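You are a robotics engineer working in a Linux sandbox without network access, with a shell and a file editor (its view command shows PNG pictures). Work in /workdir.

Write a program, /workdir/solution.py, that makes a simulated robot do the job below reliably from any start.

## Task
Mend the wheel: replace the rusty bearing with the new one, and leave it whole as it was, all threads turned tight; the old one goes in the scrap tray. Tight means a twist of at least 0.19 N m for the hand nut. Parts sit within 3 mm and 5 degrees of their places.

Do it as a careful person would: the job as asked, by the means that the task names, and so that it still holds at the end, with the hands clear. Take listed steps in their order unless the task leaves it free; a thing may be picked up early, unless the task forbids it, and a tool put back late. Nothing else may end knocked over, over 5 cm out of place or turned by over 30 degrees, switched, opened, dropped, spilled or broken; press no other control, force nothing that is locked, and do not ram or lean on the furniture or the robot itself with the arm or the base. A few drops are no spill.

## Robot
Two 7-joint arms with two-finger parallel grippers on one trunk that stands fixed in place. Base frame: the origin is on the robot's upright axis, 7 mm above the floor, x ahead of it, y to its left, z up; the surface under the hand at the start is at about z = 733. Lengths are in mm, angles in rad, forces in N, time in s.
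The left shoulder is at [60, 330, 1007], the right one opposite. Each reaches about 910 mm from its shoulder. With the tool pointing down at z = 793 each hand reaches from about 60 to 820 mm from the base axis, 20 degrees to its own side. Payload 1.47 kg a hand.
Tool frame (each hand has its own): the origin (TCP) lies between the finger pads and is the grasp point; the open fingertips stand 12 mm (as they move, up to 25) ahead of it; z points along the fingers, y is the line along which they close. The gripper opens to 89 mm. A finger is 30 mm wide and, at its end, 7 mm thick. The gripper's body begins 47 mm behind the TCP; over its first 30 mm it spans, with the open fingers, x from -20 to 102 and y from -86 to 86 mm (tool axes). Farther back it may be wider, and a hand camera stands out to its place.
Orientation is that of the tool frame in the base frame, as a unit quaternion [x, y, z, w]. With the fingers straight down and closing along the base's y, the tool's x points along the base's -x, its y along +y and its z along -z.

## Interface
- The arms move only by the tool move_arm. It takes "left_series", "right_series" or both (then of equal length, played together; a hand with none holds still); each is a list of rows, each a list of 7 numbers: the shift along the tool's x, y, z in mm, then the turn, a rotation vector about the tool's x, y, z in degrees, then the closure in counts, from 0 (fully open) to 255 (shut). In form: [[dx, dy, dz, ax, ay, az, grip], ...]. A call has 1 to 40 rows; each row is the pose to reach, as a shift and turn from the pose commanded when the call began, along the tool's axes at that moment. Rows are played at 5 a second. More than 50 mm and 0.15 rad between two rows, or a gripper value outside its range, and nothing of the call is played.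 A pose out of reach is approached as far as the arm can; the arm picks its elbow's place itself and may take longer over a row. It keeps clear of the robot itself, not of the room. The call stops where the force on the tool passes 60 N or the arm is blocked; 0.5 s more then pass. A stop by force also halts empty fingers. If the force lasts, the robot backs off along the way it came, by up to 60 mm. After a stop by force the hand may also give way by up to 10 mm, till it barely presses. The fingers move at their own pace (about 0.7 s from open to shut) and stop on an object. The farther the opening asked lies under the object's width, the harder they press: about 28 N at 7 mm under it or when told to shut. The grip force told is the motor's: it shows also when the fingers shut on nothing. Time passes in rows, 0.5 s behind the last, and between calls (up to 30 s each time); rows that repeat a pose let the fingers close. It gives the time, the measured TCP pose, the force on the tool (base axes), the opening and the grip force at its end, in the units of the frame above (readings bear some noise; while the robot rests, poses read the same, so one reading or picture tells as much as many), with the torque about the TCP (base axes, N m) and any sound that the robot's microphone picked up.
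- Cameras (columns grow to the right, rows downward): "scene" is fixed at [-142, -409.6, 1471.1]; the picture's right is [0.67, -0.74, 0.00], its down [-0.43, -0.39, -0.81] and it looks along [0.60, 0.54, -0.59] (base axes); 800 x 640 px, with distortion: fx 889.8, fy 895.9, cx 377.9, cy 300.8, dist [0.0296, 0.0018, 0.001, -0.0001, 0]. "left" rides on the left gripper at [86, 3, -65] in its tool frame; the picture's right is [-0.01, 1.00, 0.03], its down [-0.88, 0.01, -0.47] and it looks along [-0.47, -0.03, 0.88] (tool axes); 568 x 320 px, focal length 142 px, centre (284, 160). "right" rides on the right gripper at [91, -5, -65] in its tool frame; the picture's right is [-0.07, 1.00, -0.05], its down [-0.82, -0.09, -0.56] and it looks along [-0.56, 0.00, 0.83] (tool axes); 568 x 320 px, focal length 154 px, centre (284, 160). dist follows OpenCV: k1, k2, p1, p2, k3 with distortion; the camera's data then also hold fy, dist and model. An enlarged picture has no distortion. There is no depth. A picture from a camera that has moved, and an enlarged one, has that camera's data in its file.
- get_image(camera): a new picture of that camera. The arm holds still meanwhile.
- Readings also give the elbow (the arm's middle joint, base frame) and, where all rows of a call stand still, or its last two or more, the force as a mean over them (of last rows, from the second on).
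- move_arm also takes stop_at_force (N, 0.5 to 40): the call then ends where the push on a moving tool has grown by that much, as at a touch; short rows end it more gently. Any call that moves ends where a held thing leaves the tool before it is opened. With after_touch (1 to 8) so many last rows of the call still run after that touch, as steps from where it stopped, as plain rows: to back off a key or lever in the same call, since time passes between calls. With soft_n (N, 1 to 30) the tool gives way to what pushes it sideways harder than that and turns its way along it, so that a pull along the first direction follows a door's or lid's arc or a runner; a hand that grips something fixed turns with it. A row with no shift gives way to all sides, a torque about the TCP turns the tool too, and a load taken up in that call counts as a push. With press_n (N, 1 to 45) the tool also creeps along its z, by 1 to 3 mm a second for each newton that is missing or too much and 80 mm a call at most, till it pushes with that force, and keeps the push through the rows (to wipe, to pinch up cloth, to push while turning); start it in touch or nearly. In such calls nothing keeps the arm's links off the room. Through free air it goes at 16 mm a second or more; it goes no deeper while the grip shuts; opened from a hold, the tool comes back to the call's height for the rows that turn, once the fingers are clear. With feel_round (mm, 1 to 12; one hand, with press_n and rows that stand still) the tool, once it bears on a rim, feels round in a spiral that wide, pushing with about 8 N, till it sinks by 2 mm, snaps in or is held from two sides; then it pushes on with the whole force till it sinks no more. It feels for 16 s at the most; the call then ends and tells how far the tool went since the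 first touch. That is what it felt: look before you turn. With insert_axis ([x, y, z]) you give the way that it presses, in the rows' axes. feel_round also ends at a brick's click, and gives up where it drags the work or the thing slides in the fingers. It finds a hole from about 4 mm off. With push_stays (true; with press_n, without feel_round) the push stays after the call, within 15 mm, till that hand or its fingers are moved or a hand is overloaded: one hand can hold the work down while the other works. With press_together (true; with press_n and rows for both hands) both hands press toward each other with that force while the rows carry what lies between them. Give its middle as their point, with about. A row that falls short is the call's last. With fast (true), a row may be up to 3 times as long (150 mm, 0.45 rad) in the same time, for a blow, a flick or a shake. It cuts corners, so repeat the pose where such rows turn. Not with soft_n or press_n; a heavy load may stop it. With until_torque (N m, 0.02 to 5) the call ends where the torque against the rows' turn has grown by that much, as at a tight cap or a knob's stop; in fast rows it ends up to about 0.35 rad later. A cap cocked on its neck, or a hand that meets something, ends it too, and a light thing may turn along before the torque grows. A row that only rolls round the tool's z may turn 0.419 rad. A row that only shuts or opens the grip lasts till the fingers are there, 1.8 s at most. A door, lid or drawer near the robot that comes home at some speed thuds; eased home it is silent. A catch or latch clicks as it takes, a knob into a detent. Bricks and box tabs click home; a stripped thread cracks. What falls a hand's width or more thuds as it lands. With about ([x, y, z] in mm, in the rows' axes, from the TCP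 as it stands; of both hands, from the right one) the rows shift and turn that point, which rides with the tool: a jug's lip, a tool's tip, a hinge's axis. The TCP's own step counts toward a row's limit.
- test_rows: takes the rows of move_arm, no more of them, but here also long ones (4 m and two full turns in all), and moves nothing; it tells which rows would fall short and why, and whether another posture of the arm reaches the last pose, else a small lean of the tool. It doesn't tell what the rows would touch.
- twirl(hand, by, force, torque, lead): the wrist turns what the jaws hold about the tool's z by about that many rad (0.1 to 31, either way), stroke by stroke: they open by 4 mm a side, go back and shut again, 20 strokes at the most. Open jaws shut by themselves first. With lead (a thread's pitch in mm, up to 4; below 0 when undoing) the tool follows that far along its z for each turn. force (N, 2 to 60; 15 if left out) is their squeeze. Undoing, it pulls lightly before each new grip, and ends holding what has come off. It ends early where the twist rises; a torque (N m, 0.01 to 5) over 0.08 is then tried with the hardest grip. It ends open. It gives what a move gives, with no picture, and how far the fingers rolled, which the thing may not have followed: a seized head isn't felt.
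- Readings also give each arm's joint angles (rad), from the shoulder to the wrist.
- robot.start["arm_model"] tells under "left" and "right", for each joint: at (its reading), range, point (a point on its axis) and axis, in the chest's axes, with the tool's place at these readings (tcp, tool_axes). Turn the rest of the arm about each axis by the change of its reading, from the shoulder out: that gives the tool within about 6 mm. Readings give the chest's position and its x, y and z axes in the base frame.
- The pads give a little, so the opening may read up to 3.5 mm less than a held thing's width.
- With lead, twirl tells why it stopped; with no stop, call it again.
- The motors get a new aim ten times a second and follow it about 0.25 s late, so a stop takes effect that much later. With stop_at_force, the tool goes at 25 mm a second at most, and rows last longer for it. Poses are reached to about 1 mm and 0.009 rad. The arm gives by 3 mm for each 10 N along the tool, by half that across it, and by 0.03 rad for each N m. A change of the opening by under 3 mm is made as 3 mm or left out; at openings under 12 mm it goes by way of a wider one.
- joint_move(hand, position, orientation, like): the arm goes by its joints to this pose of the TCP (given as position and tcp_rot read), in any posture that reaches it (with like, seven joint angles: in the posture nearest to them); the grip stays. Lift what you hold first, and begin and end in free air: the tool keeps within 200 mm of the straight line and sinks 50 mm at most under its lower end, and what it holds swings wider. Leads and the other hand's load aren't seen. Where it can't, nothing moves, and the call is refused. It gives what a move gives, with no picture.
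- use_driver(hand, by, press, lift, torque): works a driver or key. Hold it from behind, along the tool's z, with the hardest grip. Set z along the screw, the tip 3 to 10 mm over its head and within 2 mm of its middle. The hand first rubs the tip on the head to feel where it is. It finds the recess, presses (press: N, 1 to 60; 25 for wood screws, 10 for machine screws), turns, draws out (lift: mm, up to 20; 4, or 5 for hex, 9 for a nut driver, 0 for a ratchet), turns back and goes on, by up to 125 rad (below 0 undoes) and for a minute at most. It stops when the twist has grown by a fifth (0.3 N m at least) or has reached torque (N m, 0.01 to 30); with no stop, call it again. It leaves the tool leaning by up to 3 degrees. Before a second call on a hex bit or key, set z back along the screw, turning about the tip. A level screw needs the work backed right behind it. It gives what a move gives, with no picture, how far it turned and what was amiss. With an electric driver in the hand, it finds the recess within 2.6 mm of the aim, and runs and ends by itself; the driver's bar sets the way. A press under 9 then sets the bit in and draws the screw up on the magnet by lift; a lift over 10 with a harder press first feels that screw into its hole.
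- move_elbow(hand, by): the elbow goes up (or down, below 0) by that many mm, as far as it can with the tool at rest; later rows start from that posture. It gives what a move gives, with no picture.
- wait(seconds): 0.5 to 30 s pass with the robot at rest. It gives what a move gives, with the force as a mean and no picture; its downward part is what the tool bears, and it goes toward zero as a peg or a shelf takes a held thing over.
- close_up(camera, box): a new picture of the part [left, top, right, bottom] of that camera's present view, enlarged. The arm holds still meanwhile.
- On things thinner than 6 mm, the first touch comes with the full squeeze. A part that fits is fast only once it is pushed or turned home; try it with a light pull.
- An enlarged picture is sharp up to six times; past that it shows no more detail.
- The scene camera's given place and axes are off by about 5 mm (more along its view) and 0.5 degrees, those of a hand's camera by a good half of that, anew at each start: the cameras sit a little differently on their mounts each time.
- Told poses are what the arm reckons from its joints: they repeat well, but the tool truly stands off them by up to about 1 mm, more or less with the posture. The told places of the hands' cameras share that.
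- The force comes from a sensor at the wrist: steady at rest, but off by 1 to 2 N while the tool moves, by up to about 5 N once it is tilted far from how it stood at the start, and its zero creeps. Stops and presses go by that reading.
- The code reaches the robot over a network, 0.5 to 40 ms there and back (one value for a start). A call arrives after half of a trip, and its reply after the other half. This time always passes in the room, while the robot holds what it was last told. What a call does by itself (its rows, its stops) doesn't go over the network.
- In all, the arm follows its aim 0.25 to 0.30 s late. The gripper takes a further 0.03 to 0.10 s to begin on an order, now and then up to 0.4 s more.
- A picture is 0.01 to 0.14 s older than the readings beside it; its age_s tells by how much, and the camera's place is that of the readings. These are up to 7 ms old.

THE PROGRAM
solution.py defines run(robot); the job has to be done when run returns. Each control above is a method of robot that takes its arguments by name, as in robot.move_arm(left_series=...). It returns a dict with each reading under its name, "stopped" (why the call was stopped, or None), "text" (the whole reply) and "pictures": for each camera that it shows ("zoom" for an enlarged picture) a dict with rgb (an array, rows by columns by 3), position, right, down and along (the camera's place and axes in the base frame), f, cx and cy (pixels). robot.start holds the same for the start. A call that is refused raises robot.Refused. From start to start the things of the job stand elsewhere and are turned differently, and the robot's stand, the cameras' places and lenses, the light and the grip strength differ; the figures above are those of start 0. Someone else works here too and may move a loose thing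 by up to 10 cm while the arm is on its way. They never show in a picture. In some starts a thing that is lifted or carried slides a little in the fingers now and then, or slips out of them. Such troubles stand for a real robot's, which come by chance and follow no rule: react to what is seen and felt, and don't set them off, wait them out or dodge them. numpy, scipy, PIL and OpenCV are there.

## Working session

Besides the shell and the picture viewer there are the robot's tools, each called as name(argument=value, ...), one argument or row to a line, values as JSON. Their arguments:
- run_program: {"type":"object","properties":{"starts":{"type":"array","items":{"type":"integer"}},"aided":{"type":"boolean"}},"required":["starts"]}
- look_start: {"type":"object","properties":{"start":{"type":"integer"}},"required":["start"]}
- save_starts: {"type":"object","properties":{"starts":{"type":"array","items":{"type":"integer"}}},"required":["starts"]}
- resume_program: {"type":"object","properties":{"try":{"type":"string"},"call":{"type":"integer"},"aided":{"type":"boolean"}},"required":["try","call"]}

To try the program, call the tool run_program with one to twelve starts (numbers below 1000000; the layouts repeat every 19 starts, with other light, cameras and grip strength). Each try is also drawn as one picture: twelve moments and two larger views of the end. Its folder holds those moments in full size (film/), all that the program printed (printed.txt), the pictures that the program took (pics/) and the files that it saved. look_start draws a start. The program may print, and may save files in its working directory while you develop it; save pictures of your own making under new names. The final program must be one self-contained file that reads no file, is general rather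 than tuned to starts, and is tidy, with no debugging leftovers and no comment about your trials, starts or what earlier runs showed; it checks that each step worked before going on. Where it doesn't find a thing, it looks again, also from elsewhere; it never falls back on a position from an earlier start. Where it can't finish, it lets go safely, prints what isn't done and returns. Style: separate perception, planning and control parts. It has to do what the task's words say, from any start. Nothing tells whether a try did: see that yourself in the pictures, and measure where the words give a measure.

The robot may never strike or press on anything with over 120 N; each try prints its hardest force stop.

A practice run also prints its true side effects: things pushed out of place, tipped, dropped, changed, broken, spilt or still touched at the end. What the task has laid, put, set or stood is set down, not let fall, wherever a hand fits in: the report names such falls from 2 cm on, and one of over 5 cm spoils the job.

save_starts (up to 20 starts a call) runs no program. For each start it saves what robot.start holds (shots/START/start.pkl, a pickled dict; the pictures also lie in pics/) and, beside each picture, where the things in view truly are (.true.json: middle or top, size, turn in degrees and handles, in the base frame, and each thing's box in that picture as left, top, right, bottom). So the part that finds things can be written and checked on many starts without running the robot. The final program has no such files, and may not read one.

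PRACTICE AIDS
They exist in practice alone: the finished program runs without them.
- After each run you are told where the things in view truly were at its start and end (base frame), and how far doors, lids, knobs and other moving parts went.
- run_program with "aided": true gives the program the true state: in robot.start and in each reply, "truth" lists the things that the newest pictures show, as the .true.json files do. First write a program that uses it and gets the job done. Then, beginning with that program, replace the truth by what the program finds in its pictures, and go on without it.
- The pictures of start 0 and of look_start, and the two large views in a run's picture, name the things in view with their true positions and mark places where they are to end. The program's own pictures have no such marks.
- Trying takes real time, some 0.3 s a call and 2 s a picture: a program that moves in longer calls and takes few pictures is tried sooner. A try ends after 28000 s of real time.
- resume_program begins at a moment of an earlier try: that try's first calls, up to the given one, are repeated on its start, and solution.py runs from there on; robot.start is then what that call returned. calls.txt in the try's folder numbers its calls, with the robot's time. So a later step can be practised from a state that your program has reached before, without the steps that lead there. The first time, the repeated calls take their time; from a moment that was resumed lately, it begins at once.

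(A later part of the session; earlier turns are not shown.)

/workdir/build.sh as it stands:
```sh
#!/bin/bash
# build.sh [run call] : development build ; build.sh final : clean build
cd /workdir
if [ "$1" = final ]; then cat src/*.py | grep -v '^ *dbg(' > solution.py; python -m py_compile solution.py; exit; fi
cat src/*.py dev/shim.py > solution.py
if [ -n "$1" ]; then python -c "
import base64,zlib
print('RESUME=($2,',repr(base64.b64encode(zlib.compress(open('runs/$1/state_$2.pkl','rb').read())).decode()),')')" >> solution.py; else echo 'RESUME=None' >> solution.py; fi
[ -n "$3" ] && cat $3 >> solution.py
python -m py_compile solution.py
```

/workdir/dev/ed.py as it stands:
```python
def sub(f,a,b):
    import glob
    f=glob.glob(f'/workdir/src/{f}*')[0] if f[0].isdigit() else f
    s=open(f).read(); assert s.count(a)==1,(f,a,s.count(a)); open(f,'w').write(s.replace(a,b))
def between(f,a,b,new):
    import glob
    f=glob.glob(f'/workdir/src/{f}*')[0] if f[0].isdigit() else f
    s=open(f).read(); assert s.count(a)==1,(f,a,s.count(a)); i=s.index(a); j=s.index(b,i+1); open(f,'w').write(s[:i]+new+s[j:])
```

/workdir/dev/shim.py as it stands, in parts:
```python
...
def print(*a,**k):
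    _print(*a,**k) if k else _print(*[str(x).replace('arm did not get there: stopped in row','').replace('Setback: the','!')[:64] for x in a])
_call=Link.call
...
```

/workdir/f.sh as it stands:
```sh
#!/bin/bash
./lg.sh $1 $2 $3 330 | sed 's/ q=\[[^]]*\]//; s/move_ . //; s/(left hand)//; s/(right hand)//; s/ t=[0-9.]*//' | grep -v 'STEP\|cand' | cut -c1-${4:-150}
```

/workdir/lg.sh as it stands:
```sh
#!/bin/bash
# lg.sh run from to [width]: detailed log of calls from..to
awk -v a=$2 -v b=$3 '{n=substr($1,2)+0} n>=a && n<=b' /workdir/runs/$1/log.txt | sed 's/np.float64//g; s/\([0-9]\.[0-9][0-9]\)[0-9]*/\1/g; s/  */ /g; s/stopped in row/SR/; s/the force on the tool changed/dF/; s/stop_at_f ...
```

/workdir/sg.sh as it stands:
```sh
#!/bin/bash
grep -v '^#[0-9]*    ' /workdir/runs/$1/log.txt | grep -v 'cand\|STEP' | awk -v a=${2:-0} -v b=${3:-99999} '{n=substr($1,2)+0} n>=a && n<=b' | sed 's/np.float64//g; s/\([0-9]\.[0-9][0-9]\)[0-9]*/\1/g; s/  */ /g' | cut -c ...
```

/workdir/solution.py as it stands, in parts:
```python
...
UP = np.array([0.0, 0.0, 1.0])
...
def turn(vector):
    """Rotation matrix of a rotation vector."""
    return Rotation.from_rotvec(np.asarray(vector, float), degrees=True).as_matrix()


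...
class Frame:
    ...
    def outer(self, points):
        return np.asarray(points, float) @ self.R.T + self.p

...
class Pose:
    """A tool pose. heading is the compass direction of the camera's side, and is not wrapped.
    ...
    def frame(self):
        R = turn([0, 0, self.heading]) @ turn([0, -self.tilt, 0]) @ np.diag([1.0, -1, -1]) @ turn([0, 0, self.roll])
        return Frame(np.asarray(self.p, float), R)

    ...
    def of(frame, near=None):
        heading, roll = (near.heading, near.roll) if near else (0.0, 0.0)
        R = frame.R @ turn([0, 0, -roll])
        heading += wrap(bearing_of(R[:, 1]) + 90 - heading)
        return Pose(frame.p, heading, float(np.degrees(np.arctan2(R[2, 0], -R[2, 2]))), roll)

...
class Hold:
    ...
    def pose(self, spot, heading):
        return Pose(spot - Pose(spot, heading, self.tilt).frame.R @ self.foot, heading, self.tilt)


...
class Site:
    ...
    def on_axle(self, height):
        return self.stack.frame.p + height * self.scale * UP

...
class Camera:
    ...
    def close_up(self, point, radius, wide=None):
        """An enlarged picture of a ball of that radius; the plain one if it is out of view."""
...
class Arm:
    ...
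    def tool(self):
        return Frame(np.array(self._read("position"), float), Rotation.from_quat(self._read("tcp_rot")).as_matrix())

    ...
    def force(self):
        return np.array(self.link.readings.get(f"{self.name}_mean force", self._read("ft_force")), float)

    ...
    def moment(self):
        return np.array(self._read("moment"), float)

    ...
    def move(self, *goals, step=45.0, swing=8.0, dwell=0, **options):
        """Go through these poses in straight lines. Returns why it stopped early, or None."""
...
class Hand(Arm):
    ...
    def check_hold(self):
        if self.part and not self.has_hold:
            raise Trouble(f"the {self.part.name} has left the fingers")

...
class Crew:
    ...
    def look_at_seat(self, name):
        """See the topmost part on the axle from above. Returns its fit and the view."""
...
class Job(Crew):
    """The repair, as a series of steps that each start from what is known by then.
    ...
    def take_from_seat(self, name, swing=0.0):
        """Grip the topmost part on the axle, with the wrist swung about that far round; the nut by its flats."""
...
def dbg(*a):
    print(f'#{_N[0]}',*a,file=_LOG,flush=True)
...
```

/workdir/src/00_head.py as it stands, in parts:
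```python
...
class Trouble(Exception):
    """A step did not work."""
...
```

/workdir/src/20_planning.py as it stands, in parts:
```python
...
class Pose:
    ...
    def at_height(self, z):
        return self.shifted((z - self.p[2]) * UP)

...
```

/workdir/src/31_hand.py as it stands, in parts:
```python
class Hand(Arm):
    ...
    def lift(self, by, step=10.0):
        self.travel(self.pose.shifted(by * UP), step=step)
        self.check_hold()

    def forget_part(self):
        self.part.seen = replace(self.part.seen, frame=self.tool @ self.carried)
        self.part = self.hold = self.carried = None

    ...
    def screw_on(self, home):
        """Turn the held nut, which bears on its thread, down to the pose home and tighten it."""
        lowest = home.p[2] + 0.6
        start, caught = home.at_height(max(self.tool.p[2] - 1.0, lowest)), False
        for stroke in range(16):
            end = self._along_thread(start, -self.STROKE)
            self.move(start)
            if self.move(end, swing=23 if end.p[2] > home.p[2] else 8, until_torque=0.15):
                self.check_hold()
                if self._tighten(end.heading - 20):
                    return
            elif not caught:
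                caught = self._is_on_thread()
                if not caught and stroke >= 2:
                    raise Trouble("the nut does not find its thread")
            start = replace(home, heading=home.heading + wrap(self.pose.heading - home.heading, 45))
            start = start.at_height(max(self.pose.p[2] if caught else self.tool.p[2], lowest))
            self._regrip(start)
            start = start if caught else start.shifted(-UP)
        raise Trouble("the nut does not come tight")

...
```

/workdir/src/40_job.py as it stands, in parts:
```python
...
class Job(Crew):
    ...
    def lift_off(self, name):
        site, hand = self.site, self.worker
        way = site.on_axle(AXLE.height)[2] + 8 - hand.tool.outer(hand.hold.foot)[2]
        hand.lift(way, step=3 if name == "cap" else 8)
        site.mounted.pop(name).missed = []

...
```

```bash
cd /workdir; grep JAM runs/029_start105/log.txt | cut -d' ' -f3- | tr -s ' ' | cut -c1-120 | head -48
```

```text
steps grip [ 0. 0.3 -0.4] 40.1 -0.1 [ 0.3 -0.6 0.5] [-0.1 0.02 -0.05] 42.5
 [-0. 0.3 -0.4] 40.0 -0.0 [ 2.6 -4.7 -8.1] [-0.03 0.02 0.09] 42.5
 [0.1 0.2 6.3] 40.0 -0.0 [ 1.6 -3.6 -7.5] [0.19 0.07 0.22] 42.5
 [0.1 0.2 6.3] 40.0 -0.0 [ 3.5 -6.8 -17. ] [-0.09 0.06 0.12] 42.5
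steps end [0.1 0.2 6.3] 40.0 -0.0 [ 3.5 -6.8 -17. ] [-0.09 0.06 0.12] 42.5 
steps down [0. 0.1 6.3] 39.9 0.1 [-3.3 4.6 9.1] [0.22 0.18 0.02] 42.5
stop grip [-0. 0.1 6.7] 40.0 -0.0 [ 0.4 -0.7 0.5] [ 0.11 0.16 -0.05] 42.5
stop end [-0. 0.1 6.8] 40.0 -0.0 [ 0.3 -0.9 0.4] [0.01 0.05 0.02] 42.5 the force on the tool changed by as muc
stop down [ 0.1 -0.1 6.6] 40.1 0.1 [-3. 4.5 13. ] [0.21 0.11 0.07] 42.5
soft grip [-0. -0.2 6. ] 39.9 0.1 [ 0.5 -0.4 0.5] [ 0.04 0.09 -0.04] 42.5
soft end [ 1.6 0.7 27.5] 38.4 -2.1 [-0.6 4.9 7.4] [-0.11 -0.11 0.19] 20.4 the held thing left the tool; the comma
plain grip [-0. 0.2 3.3] 40.0 -0.2 [ 0.6 -0.4 0.8] [0.27 0.17 0.25] 42.5
plain end [-0.5 0.4 63.4] 40.0 -0.1 [ 1.9 -3.1 -7.9] [0.01 0.04 0.09] 42.5 
plain down [-0.6 0.1 62.9] 40.1 0.0 [ 1.6 -0.8 -5.8] [0.06 0.1 0.07] 42.5
steps grip [-0. -0.4 61.5] 39.9 -0.1 [ 0.5 -0.6 0.4] [0.08 0.11 0.05] 42.5
 [ 0. -0.3 61.7] 40.0 -0.2 [ 2.2 -4.5 -8.6] [0. 0.06 0.15] 42.5
 [-0. -0.1 61.8] 39.9 -0.3 [ 4.6 -7.8 -17.5] [-0.13 0.09 0.01] 42.5
steps end [-0. -0.1 61.8] 39.9 -0.3 [ 4.6 -7.8 -17.5] [-0.13 0.09 0.01] 42.5 
steps down [ 0.2 -0.2 49.7] 39.9 -0.1 [0.3 0.4 1.6] [ 0.02 0.19 -0.11] 42.5
stop grip [-0. -0. 49.1] 39.9 0.2 [ 0.1 -0.6 2.1] [-0.07 0.08 -0.19] 42.5
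stop end [-0. 0.4 49.4] 39.8 0.0 [-0.4 0.2 2.7] [0.28 0.16 0.19] 42.5 the force on the tool changed by as muc
stop down [ 0.2 0.2 48.4] 39.9 0.1 [ 1.4 -1.3 0.4] [0.04 0.14 0.05] 42.5
soft grip [ 0. 0.3 50.6] 40.2 -0.0 [ 1.5 -0.5 0.8] [0.21 0.07 0.25] 42.5
soft end [ 0.7 0.1 77. ] 37.5 -1.7 [0.5 3.9 7.6] [0.18 0.15 0.13] 11.1 the held thing left the tool; the comma
plain grip [ 0. -0. 53.3] 40.3 -0.3 [ 0.3 -0.6 0.7] [ 0.09 0.11 -0.08] 42.5
plain end [ 0.1 -0.5 113.1] 40.3 -0.1 [ 0.3 -1.1 -0.2] [0.13 0.09 0.08] 42.5 
plain down [ 0. -0.3 -0.1] 40.4 -0.2 [-0. -0.1 2.9] [0.15 0.04 0.08] 42.5
steps grip [-0. -0. 0.] 40.3 -0.0 [ 0.7 -0.9 0.6] [0.13 0.13 0.08] 42.5
 [-0.1 0.2 4.9] 40.3 -0.0 [ 0.4 -0.5 -0.3] [0.07 0.08 0.03] 42.5
 [-0.2 0.1 9.9] 40.3 -0.0 [ 0.4 -0.6 -0.2] [0.08 0.09 0.04] 42.5
 [-0.3 0. 14.9] 40.3 0.1 [ 0.4 -0.8 -0.2] [0.1 0.09 0.05] 42.5
 [-0.2 0.2 19.7] 40.3 0.1 [ 0.6 -0.3 -0.1] [0.05 0.12 0.01] 42.5
 [ 0.1 0.4 24.9] 40.3 0.1 [ 0.4 -0.9 -0.1] [0.11 0.09 0.07] 42.5
 [ 0.1 0.6 29.5] 40.3 -0.0 [ 0.4 -0.8 -0.3] [0.1 0.08 0.06] 42.5
 [-0. 0. 34.9] 40.3 0.1 [ 0.4 -1. -0.1] [0.13 0.1 0.08] 42.5
 [ 0.1 0.2 40.3] 40.3 0.1 [ 0.2 -1.1 -0.2] [0.12 0.07 0.08] 42.5
 [ 0.3 -0.5 44.5] 40.3 -0.0 [-0.3 -0.1 0.2] [0.11 0.11 0.06] 42.5
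 [ 0.2 -0.4 50.1] 40.3 0.1 [ 0.2 -0.5 -0.2] [0.1 0.08 0.05] 42.5
 [ 0.4 -0.1 55.1] 40.3 0.1 [ 0.2 -0.7 -0.2] [0.09 0.06 0.05] 42.5
 [ 0.6 -0.1 59.8] 40.3 0.1 [ 0.3 -0.9 -0.2] [0.11 0.08 0.07] 42.5
steps end [ 0.6 -0.1 59.8] 40.3 0.1 [ 0.3 -0.9 -0.2] [0.11 0.08 0.07] 42.5 
steps down [-0.1 -0.3 0.2] 40.3 0.1 [-0.3 0.2 2.1] [0.13 0.09 0.06] 42.5
stop grip [-0. -0.5 -1.2] 40.0 0.1 [ 0.2 -0.8 0.5] [0.11 0.09 0.08] 42.5
stop end [ 0.5 0.3 58.5] 39.9 0.1 [ 0.1 -0.8 -0.2] [0.09 0.07 0.05] 42.5 
stop down [ 0.3 -0.2 -0.1] 39.9 0.1 [-0. -0.7 0. ] [0.11 0.12 0.07] 42.5
soft grip [-0. -0.4 -0. ] 40.3 0.1 [ 0.5 -0.7 0.5] [0.1 0.13 0.07] 42.5
soft end [ 0.3 0.3 59.9] 40.3 0.1 [ 0.3 -0.8 -0.1] [0.1 0.1 0.05] 42.5 
soft down [ 0.4 -0.4 0.7] 40.3 0.1 [ 0.3 -0.8 0. ] [0.11 0.1 0.07] 42.5
```

```bash
cd /workdir; grep JAM runs/029_start118/log.txt | cut -d' ' -f3- | tr -s ' ' | cut -c1-110 | grep -v 'down\|grip' | sed -n '1,3p;12,18p'; cat > dev/jam.py <<'E'
# ---- dev: study of the lower bearing's jam ----
_to=Job.take_off
def _take_off(self,name):
    if name!='lower bearing': return _to(self,name)
    hand,site=self.worker,self.site
    def st(): P=Pose.of(hand.tool,hand.pose); R=turn(P.heading*UP); return np.round((hand.tool.outer(hand.hold.foot)-site.on_axle(45))@R,1), round(P.heading,1), round(P.tilt,1), np.round(hand.force@R,1), np.round(hand.moment@R,2), hand.opening
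    def at(z,h,t=0,r=0,d=(0,0,0)):
        P=Pose(UP,h,40+t,r); return replace(P,p=site.on_axle(45)+z*UP+turn(h*UP)@np.array(d,float)-P.frame.R@hand.hold.foot)
    try:
        self.look_at_seat(name)
        for hh in self.hands: hh.camera.close_up(site.on_axle(55),25)
        self.take_from_seat(name); h=hand.pose.heading
        for way in ['none','none','twist','twist','tilt','tilt','side','side','fore','fore']:
            z=st()[0][2]+5
            if z>55: break
            for s in (1,-1,0):
                hand.move(at(z,h+15*s*(way=='twist'),3*s*(way=='tilt'),0,(3*s*(way=='fore'),3*s*(way=='side'),0)),swing=4); dbg('JAM',way,s,*st())
                if way=='none': break
            hand.check_hold()
    except Trouble as e: dbg('JAM trouble',e)
    raise SystemExit
Job.take_off=_take_off
E
./build.sh; cat dev/jam.py >> solution.py
```

```text
 [-0. -0.2 -0.3] 40.3 0.1 [ 2.2 3. -7.3] [-0.02 -0.02 -0.11] 43.2
 [ 0.8 -0.2 9.2] 40.0 -0.1 [-0.5 0.3 -1.3] [-0. -0.07 -0.03] 43.2
 [ 0.5 -0.2 14.2] 39.9 -0.2 [-0.3 0.4 -0.9] [ 0.02 -0.02 -0.02] 43.2
 [ 0.1 -0.5 58.8] 39.9 0.0 [-0.2 0.1 -1.4] [ 0.01 -0.06 -0.02] 43.2
steps end [ 0.1 -0.5 58.8] 39.9 0.0 [-0.2 0.1 -1.4] [ 0.01 -0.06 -0.02] 43.2 
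stop end [-0. -0.1 40. ] 39.8 0.1 [-1. -1.1 0.1] [-0.04 0.04 -0.04] 43.2 the force on the tool changed by as m
soft end [ 2.8 -0.3 77.1] 39.1 1.4 [-3.1 -6.5 7.7] [-0.05 -0.01 -0.05] 11.3 the held thing left the tool; the 
plain end [-0.1 -0. 89.7] 39.7 0.1 [ 0.4 -1.7 -0.2] [-0.01 0.06 0. ] 9.7 the held thing left the tool; the com
 [-0. -0.1 53.6] 39.9 0.1 [ 2.4 4. -10.2] [ 0.13 -0.03 -0.04] 43.7
 [ 0. -0.2 53.9] 39.8 0.5 [ 4.9 8.6 -20.2] [ 0.02 -0.09 -0.04] 43.7
```

run_program(
  starts=[105],
)

```text
start 105: the program ran to its end; ended at 311 s after 252 calls; force stops 0; side effects: hub worn is still touched; picture: runs/030_start105/film.png
truly, at the start (base frame, mm): bearing middle [499.0, -149.0, 751.0], turned -61.0 degrees; tyred wheel middle [558.0, -26.0, 819.0], turned -90.0 degrees; bearing middle [558.0, -26.0, 843.0], turned -90.0 degrees; thrust washer middle [558.0, -26.0, 854.0], turned -90.0 degrees; hand nut middle [558.0, -26.0, 863.0], turned -90.0 degrees; axle cap middle [558.0, -26.0, 880.0], turned -90.0 degrees; scrap tray top [378.0, -201.0, 745.0], turned 172.0 degrees; wood block middle [410.0, 59.0, 748.0], turned -49.0 degrees; scrap tray middle [378.0, -201.0, 757.0], turned 172.0 degrees
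truly, at the end (base frame, mm): bearing middle [499.0, -149.0, 751.0], turned -61.0 degrees; brass spacer middle [446.0, -107.0, 756.0], turned -61.0 degrees; tyred wheel middle [537.0, 153.0, 766.0], turned -76.0 degrees; bearing middle [376.0, -87.0, 751.0], turned -74.0 degrees; thrust washer middle [396.0, 153.0, 743.0], turned -66.0 degrees; hand nut middle [566.0, -187.0, 748.0], turned -31.0 degrees; axle cap middle [437.0, -47.0, 751.0], turned 46.0 degrees; rusty bearing middle [558.0, -26.0, 834.0], turned -103.0 degrees; scrap tray top [378.0, -201.0, 745.0], turned 172.0 degrees; wood block middle [410.0, 59.0, 748.0], turned -49.0 degrees; leaflet middle [760.0, 40.0, 877.0], turned -96.0 degrees; scrap tray middle [378.0, -201.0, 757.0], turned 172.0 degrees; touch-up caddy middle [527.0, 477.0, 766.0], turned -64.0 degrees
```

```bash
cd /workdir; grep JAM runs/030_start105/log.txt | cut -d' ' -f3- | tr -s ' ' | cut -c1-120 | head -30; ./f.sh 030_start105 188 221 120 | grep -v 'o=88\|saf' | cut -c1-100
```

```text
none 1 [-0. 0.4 -1.3] 91.4 40.0 [ 2.7 -4.9 -8.8] [-0.04 0.08 0.12] 42.5
none 1 [-0.1 0.4 -1.3] 91.2 39.9 [ 2.8 -4.8 -8.7] [0. 0.04 0.06] 42.5
twist 1 [-0.1 -0.4 4.2] 106.3 39.9 [ 0.6 -0.6 0. ] [0.12 0.09 0.08] 42.5
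twist -1 [-0.5 -0.3 3.7] 76.0 40.0 [ 0.8 -0.3 -0.2] [0.07 0.1 0.03] 42.5
twist 0 [ 0.1 -0.7 3.4] 90.9 40.0 [ 0.2 -0.2 -0.4] [0.09 0.06 0.05] 42.5
twist 1 [-0.5 -0.1 4.8] 105.7 39.9 [ 0.4 -3.2 -10.9] [ 0.24 0.01 -0.12] 41.1
twist -1 [-0.1 -0.3 10.7] 76.2 39.9 [-4. 1.3 -0.3] [0.12 0.17 0.05] 41.1
twist 0 [-0. -0.3 10.5] 91.0 39.7 [-2.8 2.5 0.3] [0.16 0.19 0.05] 41.1
tilt 1 [ 0.1 -0.2 16.6] 91.3 42.6 [-1.2 1.3 -0.3] [0.1 0.25 0.06] 41.1
tilt -1 [-1. -0.3 15.7] 91.4 37.1 [-0.6 0.8 -0.6] [0.05 0.03 0.01] 41.1
tilt 0 [-0.2 -0.4 15.7] 91.4 39.9 [ 0.1 -0.4 0. ] [0.07 0.12 0.03] 41.1
tilt 1 [ 0.2 0. 19.9] 91.2 42.9 [ 2.3 -0.9 -1.4] [0.07 0.24 0.04] 41.1
tilt -1 [-1. -0.3 20.9] 91.1 37.2 [-0.6 0. -0.3] [0.1 0.05 0.05] 41.1
tilt 0 [-0.2 -0. 20.6] 91.2 39.8 [ 0.5 -0.5 -0.3] [0.06 0.08 0.03] 41.1
side 1 [-0.5 0.3 26.3] 90.9 39.8 [ 1.4 -4.5 -0.7] [0.03 0.06 0.01] 41.1
side -1 [-0. -0.2 24.4] 91.3 39.7 [-0.2 3.4 -1. ] [0.13 0.09 0.05] 41.1
side 0 [-0.5 -0.4 25.6] 91.0 39.8 [ 0.6 0.4 -0.2] [0.05 0.12 0.01] 41.1
side 1 [-0.6 0.4 31.2] 90.9 39.8 [ 2.1 -5. 0. ] [0.04 0.07 0.02] 41.1
side -1 [-0.2 -0.3 29.5] 91.3 39.7 [-0.8 4.2 -0.3] [0.12 0.09 0.06] 41.1
side 0 [-0.4 -0.3 30.4] 91.2 39.8 [ 0.6 0.2 -0.5] [0.1 0.04 0.04] 41.1
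fore 1 [ 0. -0.2 33.9] 91.0 39.6 [-3.5 1.7 -1.1] [0.09 0.12 0.04] 41.1
fore -1 [-0.6 0.2 35.9] 91.2 39.9 [ 3.9 -1.8 -0.6] [ 0.06 -0.02 0.03] 41.1
fore 0 [-0.7 0.4 34.6] 91.1 39.9 [ 0.9 -0.8 -0.6] [0.09 0.05 0.05] 41.1
fore 1 [-0.1 -0.1 38.4] 91.0 39.6 [-3.6 1.1 -0.4] [0.09 0.12 0.05] 41.1
fore -1 [-0.8 0.2 40.3] 91.3 39.9 [ 4. -0.8 0.3] [ 0.06 -0. 0.03] 41.1
fore 0 [-0.7 -0. 38.9] 91.0 39.8 [ 0.6 -0.5 -0.2] [0.06 0.06 0.03] 41.1
#189 p=[376.6 -86.9 778.7] h=47.5 tl=0.0 F=[0.4,-0.1,-0.1] Mz=0.01 o=56.2 
#190 p=[376.5 -87.9 829. ] h=47.5 tl=0.3 F=[0.3,-0.1,-0.3] Mz=0.0 o=56.2 
#193 seat wheel [ 0. 0. -0.51] lean 0.3 0.87 warmth -0.11
#194 p=[557.7 -25.8 877.1] h=31.4 tl=-0.2 F=[-0.1,-0.3,-0.1] Mz=0.0 o=61.4 
#197 p=[558.3 -25.7 848.8] h=31.3 tl=-0.2 F=[-0.2,-0.4,2.5] Mz=0.01 o=48.5 
#198 p=[558.7 -25.9 945.5] h=31.3 tl=-0.2 F=[0.4,-0.1,-4.9] Mz=0.0 o=48.5 
#199 p=[536.6 152.4 836.2] h=45.6 tl=0.4 F=[0.4,-0.1,-5.0] Mz=0.01 o=48.5 
#199 set down wheel [536.47 153. 741.6 ] 45.36
#202 p=[536.6 152.9 796.9] h=45.3 tl=-0.1 F=[0.5,-0.1,-0.2] Mz=0.0 o=62.9 
#203 p=[536.6 153.2 846.6] h=45.3 tl=-0.1 F=[0.7,-0.4,-0.5] Mz=-0.01 o=62.9 
#206 seat spacer [0. 0. 0.2] lean 0.0 0.94 warmth 0.91
#207 p=[558.2 -25.9 867.5] h=31.3 tl=0.0 F=[0.7,0.2,0.0] Mz=0.0 o=40.7 
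#210 p=[557.2 -25.7 844.5] h=31.3 tl=0.0 F=[0.4,0.2,-0.2] Mz=0.0 o=26.6 
#211 p=[557.6 -25.7 930.6] h=31.3 tl=0.0 F=[0.5,0.0,-0.7] Mz=0.0 o=26.6 
#212 p=[ 445.5 -107.3 821.7] h=59.7 tl=-0.2 F=[1.1,0.4,-0.5] Mz=0.0 o=26.6 
#212 set down spacer [ 446.47 -107. 741.6 ] 59.94
#215 p=[ 445.5 -108. 781.1] h=60.1 tl=-0.1 F=[0.6,0.1,-0.4] Mz=0.0 o=41.1 
#216 p=[ 445.3 -108.1 831.4] h=60.1 tl=-0.1 F=[0.4,0.1,-0.4] Mz=-0.01 o=41.1 
#219 seat lower bearing [ 0. 0. -1.26] lean 0.0 0.8 warmth 0.9
```

```bash
cd /workdir; cat > /tmp/e.py <<'E'
exec(open('/workdir/dev/ed.py').read())
sub('31','''    def forget_part(self):''','''    def work_free(self, by):
        """Lift the held part along the axle. Where it sticks, twist it to and fro rather than pull harder."""
        start, foot = self.pose, self.pose.frame.outer(self.hold.foot)
        for twist in (14, -17, 9, -11) * 4:
            if not self.move(self.pose.at_height(start.p[2] + by), step=8, stop_at_force=6):
                return self.check_hold()
            self.check_hold()
            risen = self.tool.p[2] - start.p[2]
            self.move(self.hold.pose(foot + (risen + 5) * UP, start.heading + twist), swing=4)
        raise Trouble(f"the {self.part.name} sticks on the axle")

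    def forget_part(self):''')
sub('40','''        hand.lift(way, step=3 if name == "cap" else 8)
''','''        if name in ("lower bearing", "spacer"):
            hand.work_free(way)
        else:
            hand.lift(way, step=3 if name == "cap" else 8)
''')
E
python /tmp/e.py; ./build.sh; ./f.sh 028_start26 296 306 150 | cut -c1-150
```

```text
#296 p=[483.8 35.9 861.6] h=-34.6 tl=0.1 F=[-3.5,2.3,12.3] Mz=-0.01 o=35.5 
#297 p=[483.9 35.9 861.4] h=-34.6 tl=0.1 F=[-5.8,3.5,17.7] Mz=-0.02 o=35.9 
#298 p=[484.1 35.8 861.4] h=-34.6 tl=0.1 F=[-5.0,2.5,22.9] Mz=0.0 o=32.9 
#299 p=[483.5 36.3 860.8] h=-34.6 tl=0.2 F=[-4.9,3.1,26.4] Mz=-0.01 o=33.3 
#300 p=[483.4 36.5 860.4] h=-34.6 tl=0.4 F=[-6.8,4.3,32.1] Mz=-0.02 o=33.7 
#301 p=[483.4 36.6 860.3] h=-34.4 tl=0.3 F=[-6.6,5.1,37.0] Mz=-0.02 o=34.0 
#302 p=[483.5 36.4 860.2] h=-34.4 tl=0.1 F=[-7.5,5.1,41.3] Mz=-0.02 o=34.4 
#303 p=[483.4 36.2 854.6] h=-34.4 tl=0.3 F=[-3.5,3.8,36.8] Mz=-0.05 o=46.2 
#303 pressed [-3.1 3.6 35.6] -2.19 0
#304 p=[483.7 35.9 858.5] h=-34.4 tl=0.0 F=[-3.3,2.2,8.0] Mz=-0.01 o=34.4 
#305 p=[483.1 36.3 864.4] h=-34.4 tl=-0.1 F=[0.0,0.1,0.2] Mz=0.0 o=36.3 ['SR 2 : the held thing left the tool']
#305 TROUBLE the left arm did not get there: SR 2 : the held thing left the tool; the commanded pose is now the measured one 
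```

run_program(
  starts=[105,118,121,123,124,129,137,143],
)

```text
start 105: the program ran to its end; ended at 712 s after 552 calls; force stops 0; side effects: none; picture: runs/031_start105/film.png
truly, at the start (base frame, mm): bearing middle [499.0, -149.0, 751.0], turned -61.0 degrees; tyred wheel middle [558.0, -26.0, 819.0], turned -90.0 degrees; bearing middle [558.0, -26.0, 843.0], turned -90.0 degrees; thrust washer middle [558.0, -26.0, 854.0], turned -90.0 degrees; hand nut middle [558.0, -26.0, 863.0], turned -90.0 degrees; axle cap middle [558.0, -26.0, 880.0], turned -90.0 degrees; scrap tray top [378.0, -201.0, 745.0], turned 172.0 degrees; wood block middle [410.0, 59.0, 748.0], turned -49.0 degrees; scrap tray middle [378.0, -201.0, 757.0], turned 172.0 degrees
truly, at the end (base frame, mm): bearing middle [558.0, -26.0, 794.0], turned -77.0 degrees; brass spacer middle [558.0, -26.0, 818.0], turned -116.0 degrees; tyred wheel middle [558.0, -25.0, 819.0], turned -93.0 degrees; bearing middle [558.0, -26.0, 843.0], turned -107.0 degrees; thrust washer middle [558.0, -23.0, 855.0], turned 148.0 degrees; hand nut middle [558.0, -26.0, 863.0], turned -46.0 degrees; axle cap middle [558.0, -26.0, 880.0], turned -87.0 degrees; rusty bearing middle [380.0, -203.0, 755.0], turned -90.0 degrees; scrap tray top [378.0, -200.0, 745.0], turned 172.0 degrees; touch-up caddy middle [527.0, 477.0, 766.0], turned -64.0 degrees; scrap tray middle [378.0, -200.0, 757.0], turned 172.0 degrees
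! right  6 (right hand): the held thing left the tool; the comma
! fingers shut to 0 mm, not 42
! new bearing is not where it seemed to be
The wheel is mended.

start 118: the program ran to its end; ended at 536 s after 431 calls; force stops 0; side effects: none; picture: runs/031_start118/film.png
truly, at the start (base frame, mm): bearing middle [658.0, -30.0, 756.0], turned 81.0 degrees; tyred wheel middle [542.0, 52.0, 825.0], turned -92.0 degrees; bearing middle [542.0, 52.0, 849.0], turned -92.0 degrees; thrust washer middle [542.0, 52.0, 861.0], turned -92.0 degrees; hand nut middle [542.0, 52.0, 870.0], turned -92.0 degrees; axle cap middle [542.0, 52.0, 887.0], turned -92.0 degrees; scrap tray top [408.0, 23.0, 750.0], turned 142.0 degrees; wood block middle [445.0, 209.0, 754.0], turned -132.0 degrees; scrap tray middle [408.0, 23.0, 761.0], turned 142.0 degrees
truly, at the end (base frame, mm): tyred wheel middle [543.0, 52.0, 825.0], turned -92.0 degrees; bearing middle [542.0, 53.0, 849.0], turned -92.0 degrees; thrust washer middle [543.0, 52.0, 861.0], turned -92.0 degrees; hand nut middle [542.0, 52.0, 870.0], turned -35.0 degrees; axle cap middle [542.0, 52.0, 887.0], turned -93.0 degrees; rusty bearing middle [408.0, 22.0, 760.0], turned -124.0 degrees; scrap tray top [408.0, 22.0, 750.0], turned 142.0 degrees; touch-up caddy middle [494.0, 545.0, 769.0], turned -120.0 degrees; wood block middle [445.0, 209.0, 754.0], turned -132.0 degrees
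The wheel is mended.

start 121: the program ran to its end; ended at 701 s after 506 calls; force stops 0; side effects: none; picture: runs/031_start121/film.png
truly, at the start (base frame, mm): bearing middle [362.0, -114.0, 747.0], turned -168.0 degrees; tyred wheel middle [483.0, 36.0, 812.0], turned -92.0 degrees; thrust washer middle [483.0, 36.0, 846.0], turned -92.0 degrees; hand nut middle [483.0, 36.0, 855.0], turned -92.0 degrees; axle cap middle [483.0, 36.0, 871.0], turned -92.0 degrees; scrap tray top [483.0, -96.0, 742.0], turned 13.0 degrees; scrap tray middle [483.0, -96.0, 754.0], turned 13.0 degrees; wood block middle [385.0, 209.0, 745.0], turned -74.0 degrees; leaflet middle [701.0, 15.0, 882.0], turned -89.0 degrees
truly, at the end (base frame, mm): tyred wheel middle [482.0, 35.0, 812.0], turned 124.0 degrees; bearing middle [483.0, 36.0, 836.0], turned 135.0 degrees; thrust washer middle [483.0, 36.0, 847.0], turned 105.0 degrees; hand nut middle [483.0, 36.0, 855.0], turned -90.0 degrees; axle cap middle [483.0, 36.0, 871.0], turned -99.0 degrees; rusty bearing middle [481.0, -100.0, 751.0], turned -122.0 degrees; scrap tray top [483.0, -96.0, 742.0], turned 13.0 degrees; touch-up caddy middle [402.0, 495.0, 763.0], turned -94.0 degrees; wood block middle [385.0, 209.0, 745.0], turned -74.0 degrees
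! left  6 (left hand): the held thing left the tool; the command
! left arm did not get there: None
! new bearing is not where it seemed to be
! left  4 (left hand): the held thing left the tool; the command
The wheel is mended.

start 123: the program ran to its end; ended at 669 s after 525 calls; force stops 0; side effects: none; picture: runs/031_start123/film.png
truly, at the start (base frame, mm): bearing middle [438.0, -41.0, 752.0], turned 160.0 degrees; tyred wheel middle [525.0, 94.0, 821.0], turned -87.0 degrees; bearing middle [525.0, 94.0, 846.0], turned -87.0 degrees; thrust washer middle [525.0, 94.0, 858.0], turned -87.0 degrees; hand nut middle [525.0, 94.0, 867.0], turned -87.0 degrees; axle cap middle [525.0, 94.0, 884.0], turned -87.0 degrees; scrap tray top [559.0, -20.0, 746.0], turned -177.0 degrees; scrap tray middle [559.0, -20.0, 757.0], turned -177.0 degrees; wood block middle [367.0, 216.0, 750.0], turned -132.0 degrees
truly, at the end (base frame, mm): tyred wheel middle [524.0, 94.0, 821.0], turned 76.0 degrees; bearing middle [524.0, 93.0, 846.0], turned -87.0 degrees; thrust washer middle [524.0, 95.0, 858.0], turned -87.0 degrees; hand nut middle [525.0, 94.0, 867.0], turned 84.0 degrees; axle cap middle [525.0, 94.0, 884.0], turned -90.0 degrees; rusty bearing middle [559.0, -18.0, 756.0], turned -105.0 degrees; scrap tray top [559.0, -20.0, 746.0], turned -177.0 degrees; touch-up caddy middle [457.0, 552.0, 768.0], turned -81.0 degrees; wood block middle [367.0, 216.0, 750.0], turned -132.0 degrees
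! left  6 (left hand): the held thing left the tool; the command
! left  4 (left hand): the held thing left the tool; the command
The wheel is mended.

start 124: the program ran to its end; ended at 696 s after 548 calls; force stops 0; side effects: none; picture: runs/031_start124/film.png
truly, at the start (base frame, mm): bearing middle [499.0, -149.0, 751.0], turned -61.0 degrees; tyred wheel middle [558.0, -26.0, 819.0], turned -90.0 degrees; bearing middle [558.0, -26.0, 843.0], turned -90.0 degrees; thrust washer middle [558.0, -26.0, 854.0], turned -90.0 degrees; hand nut middle [558.0, -26.0, 863.0], turned -90.0 degrees; axle cap middle [558.0, -26.0, 880.0], turned -90.0 degrees; scrap tray top [378.0, -201.0, 745.0], turned 172.0 degrees; scrap tray middle [378.0, -201.0, 757.0], turned 172.0 degrees; wood block middle [410.0, 59.0, 748.0], turned -49.0 degrees
truly, at the end (base frame, mm): bearing middle [558.0, -25.0, 794.0], turned -43.0 degrees; brass spacer middle [558.0, -26.0, 818.0], turned -101.0 degrees; tyred wheel middle [558.0, -25.0, 819.0], turned -78.0 degrees; bearing middle [558.0, -25.0, 843.0], turned -90.0 degrees; thrust washer middle [558.0, -25.0, 854.0], turned -90.0 degrees; hand nut middle [558.0, -26.0, 863.0], turned 87.0 degrees; axle cap middle [558.0, -26.0, 880.0], turned -88.0 degrees; rusty bearing middle [378.0, -199.0, 755.0], turned -89.0 degrees; scrap tray top [379.0, -201.0, 745.0], turned 172.0 degrees; touch-up caddy middle [527.0, 477.0, 766.0], turned -64.0 degrees; scrap tray middle [379.0, -201.0, 757.0], turned 172.0 degrees
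! right  6 (right hand): the held thing left the tool; the comma
! spacer has left the fingers
! right  7 (right hand): the held thing left the tool; the comma
The wheel is mended.

start 129: the program ran to its end; ended at 588 s after 465 calls; force stops 0; side effects: none; picture: runs/031_start129/film.png
truly, at the start (base frame, mm): bearing middle [336.0, -132.0, 747.0], turned 32.0 degrees; tyred wheel middle [533.0, -31.0, 813.0], turned -94.0 degrees; bearing middle [533.0, -31.0, 837.0], turned -94.0 degrees; thrust washer middle [533.0, -31.0, 849.0], turned -94.0 degrees; hand nut middle [533.0, -31.0, 857.0], turned -94.0 degrees; axle cap middle [533.0, -31.0, 874.0], turned -94.0 degrees; scrap tray top [519.0, -178.0, 741.0], turned 59.0 degrees; wood block middle [449.0, 114.0, 745.0], turned -78.0 degrees; scrap tray middle [519.0, -178.0, 752.0], turned 59.0 degrees
truly, at the end (base frame, mm): bearing middle [533.0, -31.0, 790.0], turned 23.0 degrees; tyred wheel middle [533.0, -31.0, 813.0], turned -94.0 degrees; bearing middle [533.0, -31.0, 837.0], turned -95.0 degrees; thrust washer middle [533.0, -30.0, 849.0], turned -95.0 degrees; hand nut middle [533.0, -31.0, 857.0], turned -23.0 degrees; axle cap middle [533.0, -31.0, 874.0], turned -94.0 degrees; rusty bearing middle [515.0, -179.0, 751.0], turned -119.0 degrees; scrap tray top [519.0, -178.0, 741.0], turned 59.0 degrees; touch-up caddy middle [553.0, 409.0, 761.0], turned -92.0 degrees
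The wheel is mended.

start 137: the program ran to its end; ended at 566 s after 452 calls; force stops 0; side effects: none; picture: runs/031_start137/film.png
truly, at the start (base frame, mm): bearing middle [658.0, -30.0, 756.0], turned 81.0 degrees; tyred wheel middle [542.0, 52.0, 825.0], turned -92.0 degrees; bearing middle [542.0, 52.0, 849.0], turned -92.0 degrees; thrust washer middle [542.0, 52.0, 861.0], turned -92.0 degrees; hand nut middle [542.0, 52.0, 870.0], turned -92.0 degrees; axle cap middle [542.0, 52.0, 887.0], turned -92.0 degrees; scrap tray top [408.0, 23.0, 750.0], turned 142.0 degrees; scrap tray middle [408.0, 23.0, 761.0], turned 142.0 degrees; wood block middle [445.0, 209.0, 754.0], turned -132.0 degrees
truly, at the end (base frame, mm): tyred wheel middle [543.0, 52.0, 825.0], turned -92.0 degrees; thrust washer middle [542.0, 52.0, 861.0], turned -92.0 degrees; hand nut middle [542.0, 52.0, 870.0], turned 14.0 degrees; axle cap middle [542.0, 52.0, 887.0], turned -92.0 degrees; rusty bearing middle [407.0, 23.0, 760.0], turned -124.0 degrees; scrap tray top [408.0, 22.0, 750.0], turned 142.0 degrees; touch-up caddy middle [494.0, 545.0, 769.0], turned -120.0 degrees; wood block middle [445.0, 209.0, 754.0], turned -132.0 degrees
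The wheel is mended.

start 143: the program ran to its end; ended at 615 s after 475 calls; force stops 0; side effects: none; picture: runs/031_start143/film.png
truly, at the start (base frame, mm): bearing middle [499.0, -149.0, 751.0], turned -61.0 degrees; tyred wheel middle [558.0, -26.0, 819.0], turned -90.0 degrees; bearing middle [558.0, -26.0, 843.0], turned -90.0 degrees; thrust washer middle [558.0, -26.0, 854.0], turned -90.0 degrees; hand nut middle [558.0, -26.0, 863.0], turned -90.0 degrees; axle cap middle [558.0, -26.0, 880.0], turned -90.0 degrees; scrap tray top [378.0, -201.0, 745.0], turned 172.0 degrees; wood block middle [410.0, 59.0, 748.0], turned -49.0 degrees; scrap tray middle [378.0, -201.0, 757.0], turned 172.0 degrees
truly, at the end (base frame, mm): bearing middle [557.0, -25.0, 794.0], turned -83.0 degrees; tyred wheel middle [558.0, -26.0, 819.0], turned -90.0 degrees; bearing middle [558.0, -26.0, 843.0], turned -93.0 degrees; thrust washer middle [558.0, -25.0, 854.0], turned -90.0 degrees; hand nut middle [558.0, -26.0, 863.0], turned -45.0 degrees; axle cap middle [558.0, -26.0, 880.0], turned -84.0 degrees; rusty bearing middle [379.0, -202.0, 755.0], turned -90.0 degrees; scrap tray top [378.0, -201.0, 745.0], turned 172.0 degrees; touch-up caddy middle [527.0, 477.0, 766.0], turned -64.0 degrees; scrap tray middle [378.0, -201.0, 757.0], turned 172.0 degrees
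The wheel is mended.
```

```bash
cd /workdir; ./sg.sh 031_start105 380 600 | grep -v cand | cut -c1-90 | grep -A16 'standing washer' | head -24; for s in 105 121 123 124; do echo == $s; ./sg.sh 031_start$s | grep -v 'cand\|map' | grep -B1 -A1 TROUBLE | grep -v '^--' | sed 's/arm did not get there: stopped in//' | cut -c1-80; done
```

```text
#384 standing washer [396.22 152.6 743.63] [-0.3 -0.68 -0. ] 0.99 0.92 warmth -0.14
#393 held washer 0.71 0.71 [-0.38 0. 1.21] 0.1
#395 put on washer 1.74
#400 seat washer [ 0.12 -0.27 0. ] lean 0.0 0.82 warmth -0.15
#403 standing nut [ 566.95 -187.14 747.99] [ 0.43 -0.41 -0. ] 0.99 0.72 warmth 0.04
#412 held nut 0.71 0.69 [ 0.48 0.06 -0.6 ] 0.4
#414 put on nut 0.35
#506 tight 0.35
#511 seat nut [ 0. 0. -0.25] lean 0.0 0.77 warmth -0.06
#514 standing cap [436.84 -47.28 751.37] [ 0.32 -0.56 -0. ] 0.99 0.97 warmth 1.35
#522 held cap 0.68 0.68 [ 0.24 -0.03 0.54] 0.2
#524 put on cap 1.33
#531 pressed [-0.4 -0.9 26.4] -0.06 0
#537 seat cap [0. 0. 1.26] lean 0.0 0.88 warmth 1.23
#546 pressed [-4.4 -2.8 26. ] 4.0 1
#551 seat cap [ 0. 0. -0.1] lean 0.0 0.92 warmth 1.22
#552 real 621.46 cpu 20.10
== 105
#182 seat upper bearing [0. 0. 0.24] lean 0.0 0.9 warmth -0.13
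#187 TROUBLE the right  row 6 (right hand): the held thing left the tool; the co
#193 seat upper bearing [0. 0. 9.22] lean 0.0 0.75 warmth -0.13
#252 standing new bearing [ 499.14 -148.86 751.37] [-0.6 0.25 0. ] 1.0 0.95 warm
#257 TROUBLE the fingers shut to 0 mm, not 42 
#263 standing new bearing [ 514.54 -167.97 751.37] [ 15.4 -19.11 0. ] -0.99 0.01
#263 TROUBLE the new bearing is not where it seemed to be 
#273 found new bearing [ 488.61 -228.98 751.37] [0. 0. 1.] 0.83
== 121
#164 seat upper bearing [ 0. 0. -0.06] lean 0.0 0.92 warmth 0.04
#169 TROUBLE the left  row 6 (left hand): the held thing left the tool; the comm
#175 seat upper bearing [0. 0. 9.15] lean 0.0 0.77 warmth 0.04
#180 TROUBLE the left arm did not get there: None 
#188 seat upper bearing [0. 0. 9.12] lean 0.0 0.63 warmth 0.03
#247 standing new bearing [ 369.55 -120.92 747.21] [ 7.98 -6.19 0. ] -1.00 0.03 
#247 TROUBLE the new bearing is not where it seemed to be 
#259 found new bearing [ 290.69 -120.93 747.21] [0. 0. 1.] 0.76
#377 standing washer [312.82 -34.7 739.76] [ 0.11 -0.15 -0. ] 1.0 0.94 warmth 0.
#383 TROUBLE the left  row 4 (left hand): the held thing left the tool; the comm
#392 found washer [315.12 -32.99 739.76] [0. 0. 1.] 0.93
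== 123
#204 seat wheel [0. 0. 0.06] lean 0.2 0.85 warmth 0.1
#210 TROUBLE the left  row 6 (left hand): the held thing left the tool; the comm
#232 found wheel [524.57 303.48 767.61] [0. 0. 1.] 0.93
#374 standing nut [364.54 114.15 748.25] [ 0.36 1.13 -0. ] 0.99 0.7 warmth 0.22
#380 TROUBLE the left  row 4 (left hand): the held thing left the tool; the comm
#390 found nut [369.47 112.46 748.25] [0. 0. 1.] 0.65
== 124
#87 seat nut [ 0. 0. -0.28] lean 0.0 0.78 warmth 0.22
#162 TROUBLE the right  row 6 (right hand): the held thing left the tool; the co
#171 found nut [ 565.7 -161.28 747.31] [0. 0. 1.] 0.60
#214 seat spacer [ 0. 0. -0.58] lean 0.0 0.89 warmth 1.29
#219 TROUBLE the spacer has left the fingers 
#225 seat spacer [0. 0. 0.05] lean 0.0 0.86 warmth 1.28
#300 standing wheel [557.34 157.48 766.23] [ 0.68 0.33 -0. ] 0.99 0.9 warmth 0.1
#306 TROUBLE the right  row 7 (right hand): the held thing left the tool; the co
#328 found wheel [565.52 136.64 766.23] [0. 0. 1.] 0.92
```

```bash
cd /workdir; ./f.sh 031_start121 178 194 120 | grep -v 'o=88' | cut -c1-100; ./f.sh 031_start105 414 507 140 | sed 's/tl=[^ ]* //; s/until_torque/ut/' | cut -c1-95 | awk 'NR<34 || NR%6==0'
```

```text
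#178 p=[482.2 35.5 870.9] h=-20.0 tl=0.0 F=[0.4,-0.3,0.3] Mz=0.0 o=54.9 {'saf': 5} 
#179 p=[482. 35. 871.5] h=-20.0 tl=-0.1 F=[-1.9,-0.4,1.0] Mz=0.0 o=40.2 
#180 p=[483.3 35.3 892.4] h=-19.8 tl=-0.3 F=[20.6,-15.4,-46.5] Mz=0.08 o=8.8 
#180 TROUBLE the left arm did not get there: None 
#181 wait l p=[483.2 35.3 892.4] h=-19.8 tl=-0.3 F=[20.6,-15.2,-46.2] Mz=0.08 o=8.8 {'seconds': 1.5}
#182 p=[483.4 35.2 892.7] h=-19.7 tl=-0.1 F=[0.6,-0.3,-0.1] Mz=-0.01 o=54.2 
#183 p=[482.4 35.6 948.3] h=-19.7 tl=-0.2 F=[0.3,0.0,-0.2] Mz=-0.01 o=54.2 {'saf': 15} 
#184 p=[ 298.4 480.3 1073.9] h=32.2 tl=0.3 F=[0.5,-0.1,0.1] Mz=0.0 o=54.2 
#185 joint l p=[ 358.4 157.2 1130.4] h=-179.9 tl=0.2 F=[0.5,-0.1,0.1] Mz=0.01 o=54.2 {'hand': 'left'
#188 seat upper bearing [0. 0. 9.12] lean 0.0 0.63 warmth 0.03
#189 p=[483.3 35.4 888.5] h=-50.1 tl=-0.1 F=[0.5,-0.3,0.5] Mz=0.0 o=54.2 
#190 p=[482.1 34.9 876. ] h=-50.1 tl=-0.0 F=[0.7,-0.1,0.5] Mz=0.0 o=54.2 {'saf': 5} 
#191 p=[482.1 34.9 871.5] h=-50.1 tl=0.0 F=[0.7,-0.1,0.2] Mz=0.01 o=54.2 {'saf': 5} 
#192 p=[482.3 34.5 870.8] h=-50.1 tl=0.1 F=[-2.3,-0.7,0.2] Mz=0.0 o=39.5 
#193 p=[482.6 35.1 918.3] h=-50.1 tl=0.3 F=[0.4,-0.3,-0.7] Mz=0.0 o=39.5 
#194 p=[303.1 64.5 813.1] h=-47.5 tl=0.3 F=[0.5,-0.9,-0.2] Mz=0.02 o=39.5 
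#194 set down upper bearing [302.71 65.45 737.9 ] -47.46
#414 p=[557.9 -25.9 895.8] h=170.9 F=[0.6,0.5,0.2] Mz=0.02 o=35.5 {'saf': 5} ['SR 6 : dF']
#414 put on nut 0.35
#415 p=[557.9 -25.8 895.8] h=170.9 F=[-0.2,-0.1,1.7] Mz=0.01 o=35.5 
#416 p=[558.5 -25.6 895. ] h=13.1 F=[3.1,1.3,1.2] Mz=0.02 o=35.5 {'ut': 0.15} 
#417 p=[558.1 -25.9 894.5] h=-99.2 F=[0.7,0.4,1.9] Mz=0.01 o=35.5 {'ut': 0.15} 
#418 p=[558.1 -25.9 894.6] h=-99.1 F=[3.3,1.9,-4.1] Mz=-0.02 o=35.5 
#419 p=[558.1 -25.9 894.5] h=-99.1 F=[0.5,0.1,1.6] Mz=-0.02 o=35.5 
#420 p=[558. -26.1 893.5] h=-99.1 F=[0.4,0.4,-0.4] Mz=0.0 o=49.2 
#421 p=[557.5 -25.7 893.3] h=58.8 F=[1.0,0.3,-0.4] Mz=0.0 o=49.2 
#422 p=[558.2 -25.9 893.6] h=171.2 F=[0.9,0.2,-0.5] Mz=0.01 o=49.2 
#423 p=[558.3 -25.8 893.5] h=171.1 F=[0.8,0.7,-0.6] Mz=0.0 o=35.5 
#424 p=[558.3 -25.8 893.5] h=171.1 F=[0.7,0.7,-0.4] Mz=0.0 o=35.5 
#425 p=[558.1 -25.8 893.1] h=13.2 F=[-0.2,0.3,-0.7] Mz=-0.01 o=35.5 {'ut': 0.15} 
#426 p=[558.3 -25.5 892.6] h=-99.1 F=[-2.2,-1.0,0.3] Mz=0.03 o=35.5 {'ut': 0.15} 
#427 p=[558.3 -25.5 892.6] h=-99.2 F=[0.5,0.1,-0.2] Mz=0.0 o=49.2 
#428 p=[557.3 -25.6 892.1] h=58.4 F=[0.9,0.2,-0.7] Mz=0.01 o=49.2 
#429 p=[557.8 -25.9 892.4] h=170.9 F=[0.3,0.1,-0.6] Mz=0.0 o=49.2 
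#430 p=[557.7 -25.6 892.1] h=170.9 F=[1.2,1.3,-0.5] Mz=0.02 o=35.5 
#431 p=[557.7 -25.6 892.1] h=170.9 F=[0.8,0.5,-0.2] Mz=0.02 o=35.5 
#432 p=[558.8 -25.9 891.4] h=13.1 F=[3.2,1.4,-0.3] Mz=0.02 o=35.5 {'ut': 0.15} 
#433 p=[558.4 -26.2 890.9] h=-99.2 F=[1.1,0.6,-0.2] Mz=0.03 o=35.5 {'ut': 0.15} 
#434 p=[558.1 -26. 890.9] h=-99.4 F=[0.5,0.3,-0.3] Mz=0.01 o=49.2 
#435 p=[557.9 -26. 890.6] h=58.6 F=[0.5,-0.3,-0.5] Mz=0.0 o=49.2 
#436 p=[558.2 -25.9 891.1] h=171.1 F=[0.9,0.1,-0.6] Mz=0.0 o=49.2 
#437 p=[558.3 -25.7 891.2] h=170.7 F=[0.6,0.3,-0.7] Mz=0.03 o=35.5 
#438 p=[558.3 -25.7 891.2] h=170.7 F=[2.2,1.3,-0.4] Mz=0.01 o=35.5 
#439 p=[558.1 -25.8 890.6] h=13.2 F=[-0.1,0.0,2.0] Mz=0.01 o=35.5 {'ut': 0.15} 
#440 p=[558.1 -25.8 890. ] h=-99.2 F=[-1.0,0.2,2.1] Mz=0.0 o=35.5 {'ut': 0.15} 
#441 p=[558.2 -25.8 888.7] h=-99.2 F=[0.5,0.0,-0.3] Mz=0.0 o=49.2 
#442 p=[557.5 -25.5 889.1] h=58.4 F=[0.5,0.0,-0.3] Mz=0.0 o=49.2 
#443 p=[557.7 -25.8 889.6] h=171.1 F=[0.4,-0.2,-0.6] Mz=0.0 o=49.2 
#444 p=[557.5 -25.6 889.6] h=171.1 F=[0.3,1.9,-0.5] Mz=0.0 o=35.5 
#445 p=[557.5 -25.6 889.6] h=171.1 F=[0.0,2.3,-0.4] Mz=0.01 o=35.5 
#448 p=[557.6 -25.6 888.4] h=-99.3 F=[0.4,-0.1,-0.3] Mz=0.0 o=49.2 
#454 p=[558. -26. 886.6] h=-99.2 F=[-1.6,-0.8,-0.2] Mz=0.01 o=35.5 {'ut': 0.15} 
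#460 p=[558.3 -25.9 886.5] h=13.0 F=[0.7,-0.1,-0.3] Mz=0.0 o=35.5 {'ut': 0.15} 
#466 p=[558.3 -25.9 885.3] h=170.8 F=[0.6,0.3,-0.1] Mz=0.02 o=35.5 
#472 p=[558.1 -25.7 885.4] h=170.9 F=[-0.2,-0.5,0.2] Mz=-0.02 o=35.5 
#478 p=[558. -25.8 884.8] h=38.5 F=[0.5,0.1,-0.1] Mz=0.11 o=35.5 
#484 p=[558. -25.8 884.8] h=34.4 F=[0.4,0.1,-0.4] Mz=0.16 o=35.5 
#490 p=[558. -25.8 884.8] h=31.2 F=[0.4,-0.3,-0.2] Mz=0.17 o=35.5 
#496 p=[558. -25.8 884.7] h=27.5 F=[0.4,-0.4,-0.4] Mz=0.23 o=35.5 
#502 p=[558. -25.8 884.7] h=24.2 F=[0.4,0.0,-0.4] Mz=0.12 o=35.5 
#507 p=[558. -25.9 884.7] h=21.3 F=[0.4,0.1,-0.3] Mz=0.0 o=49.2 
```

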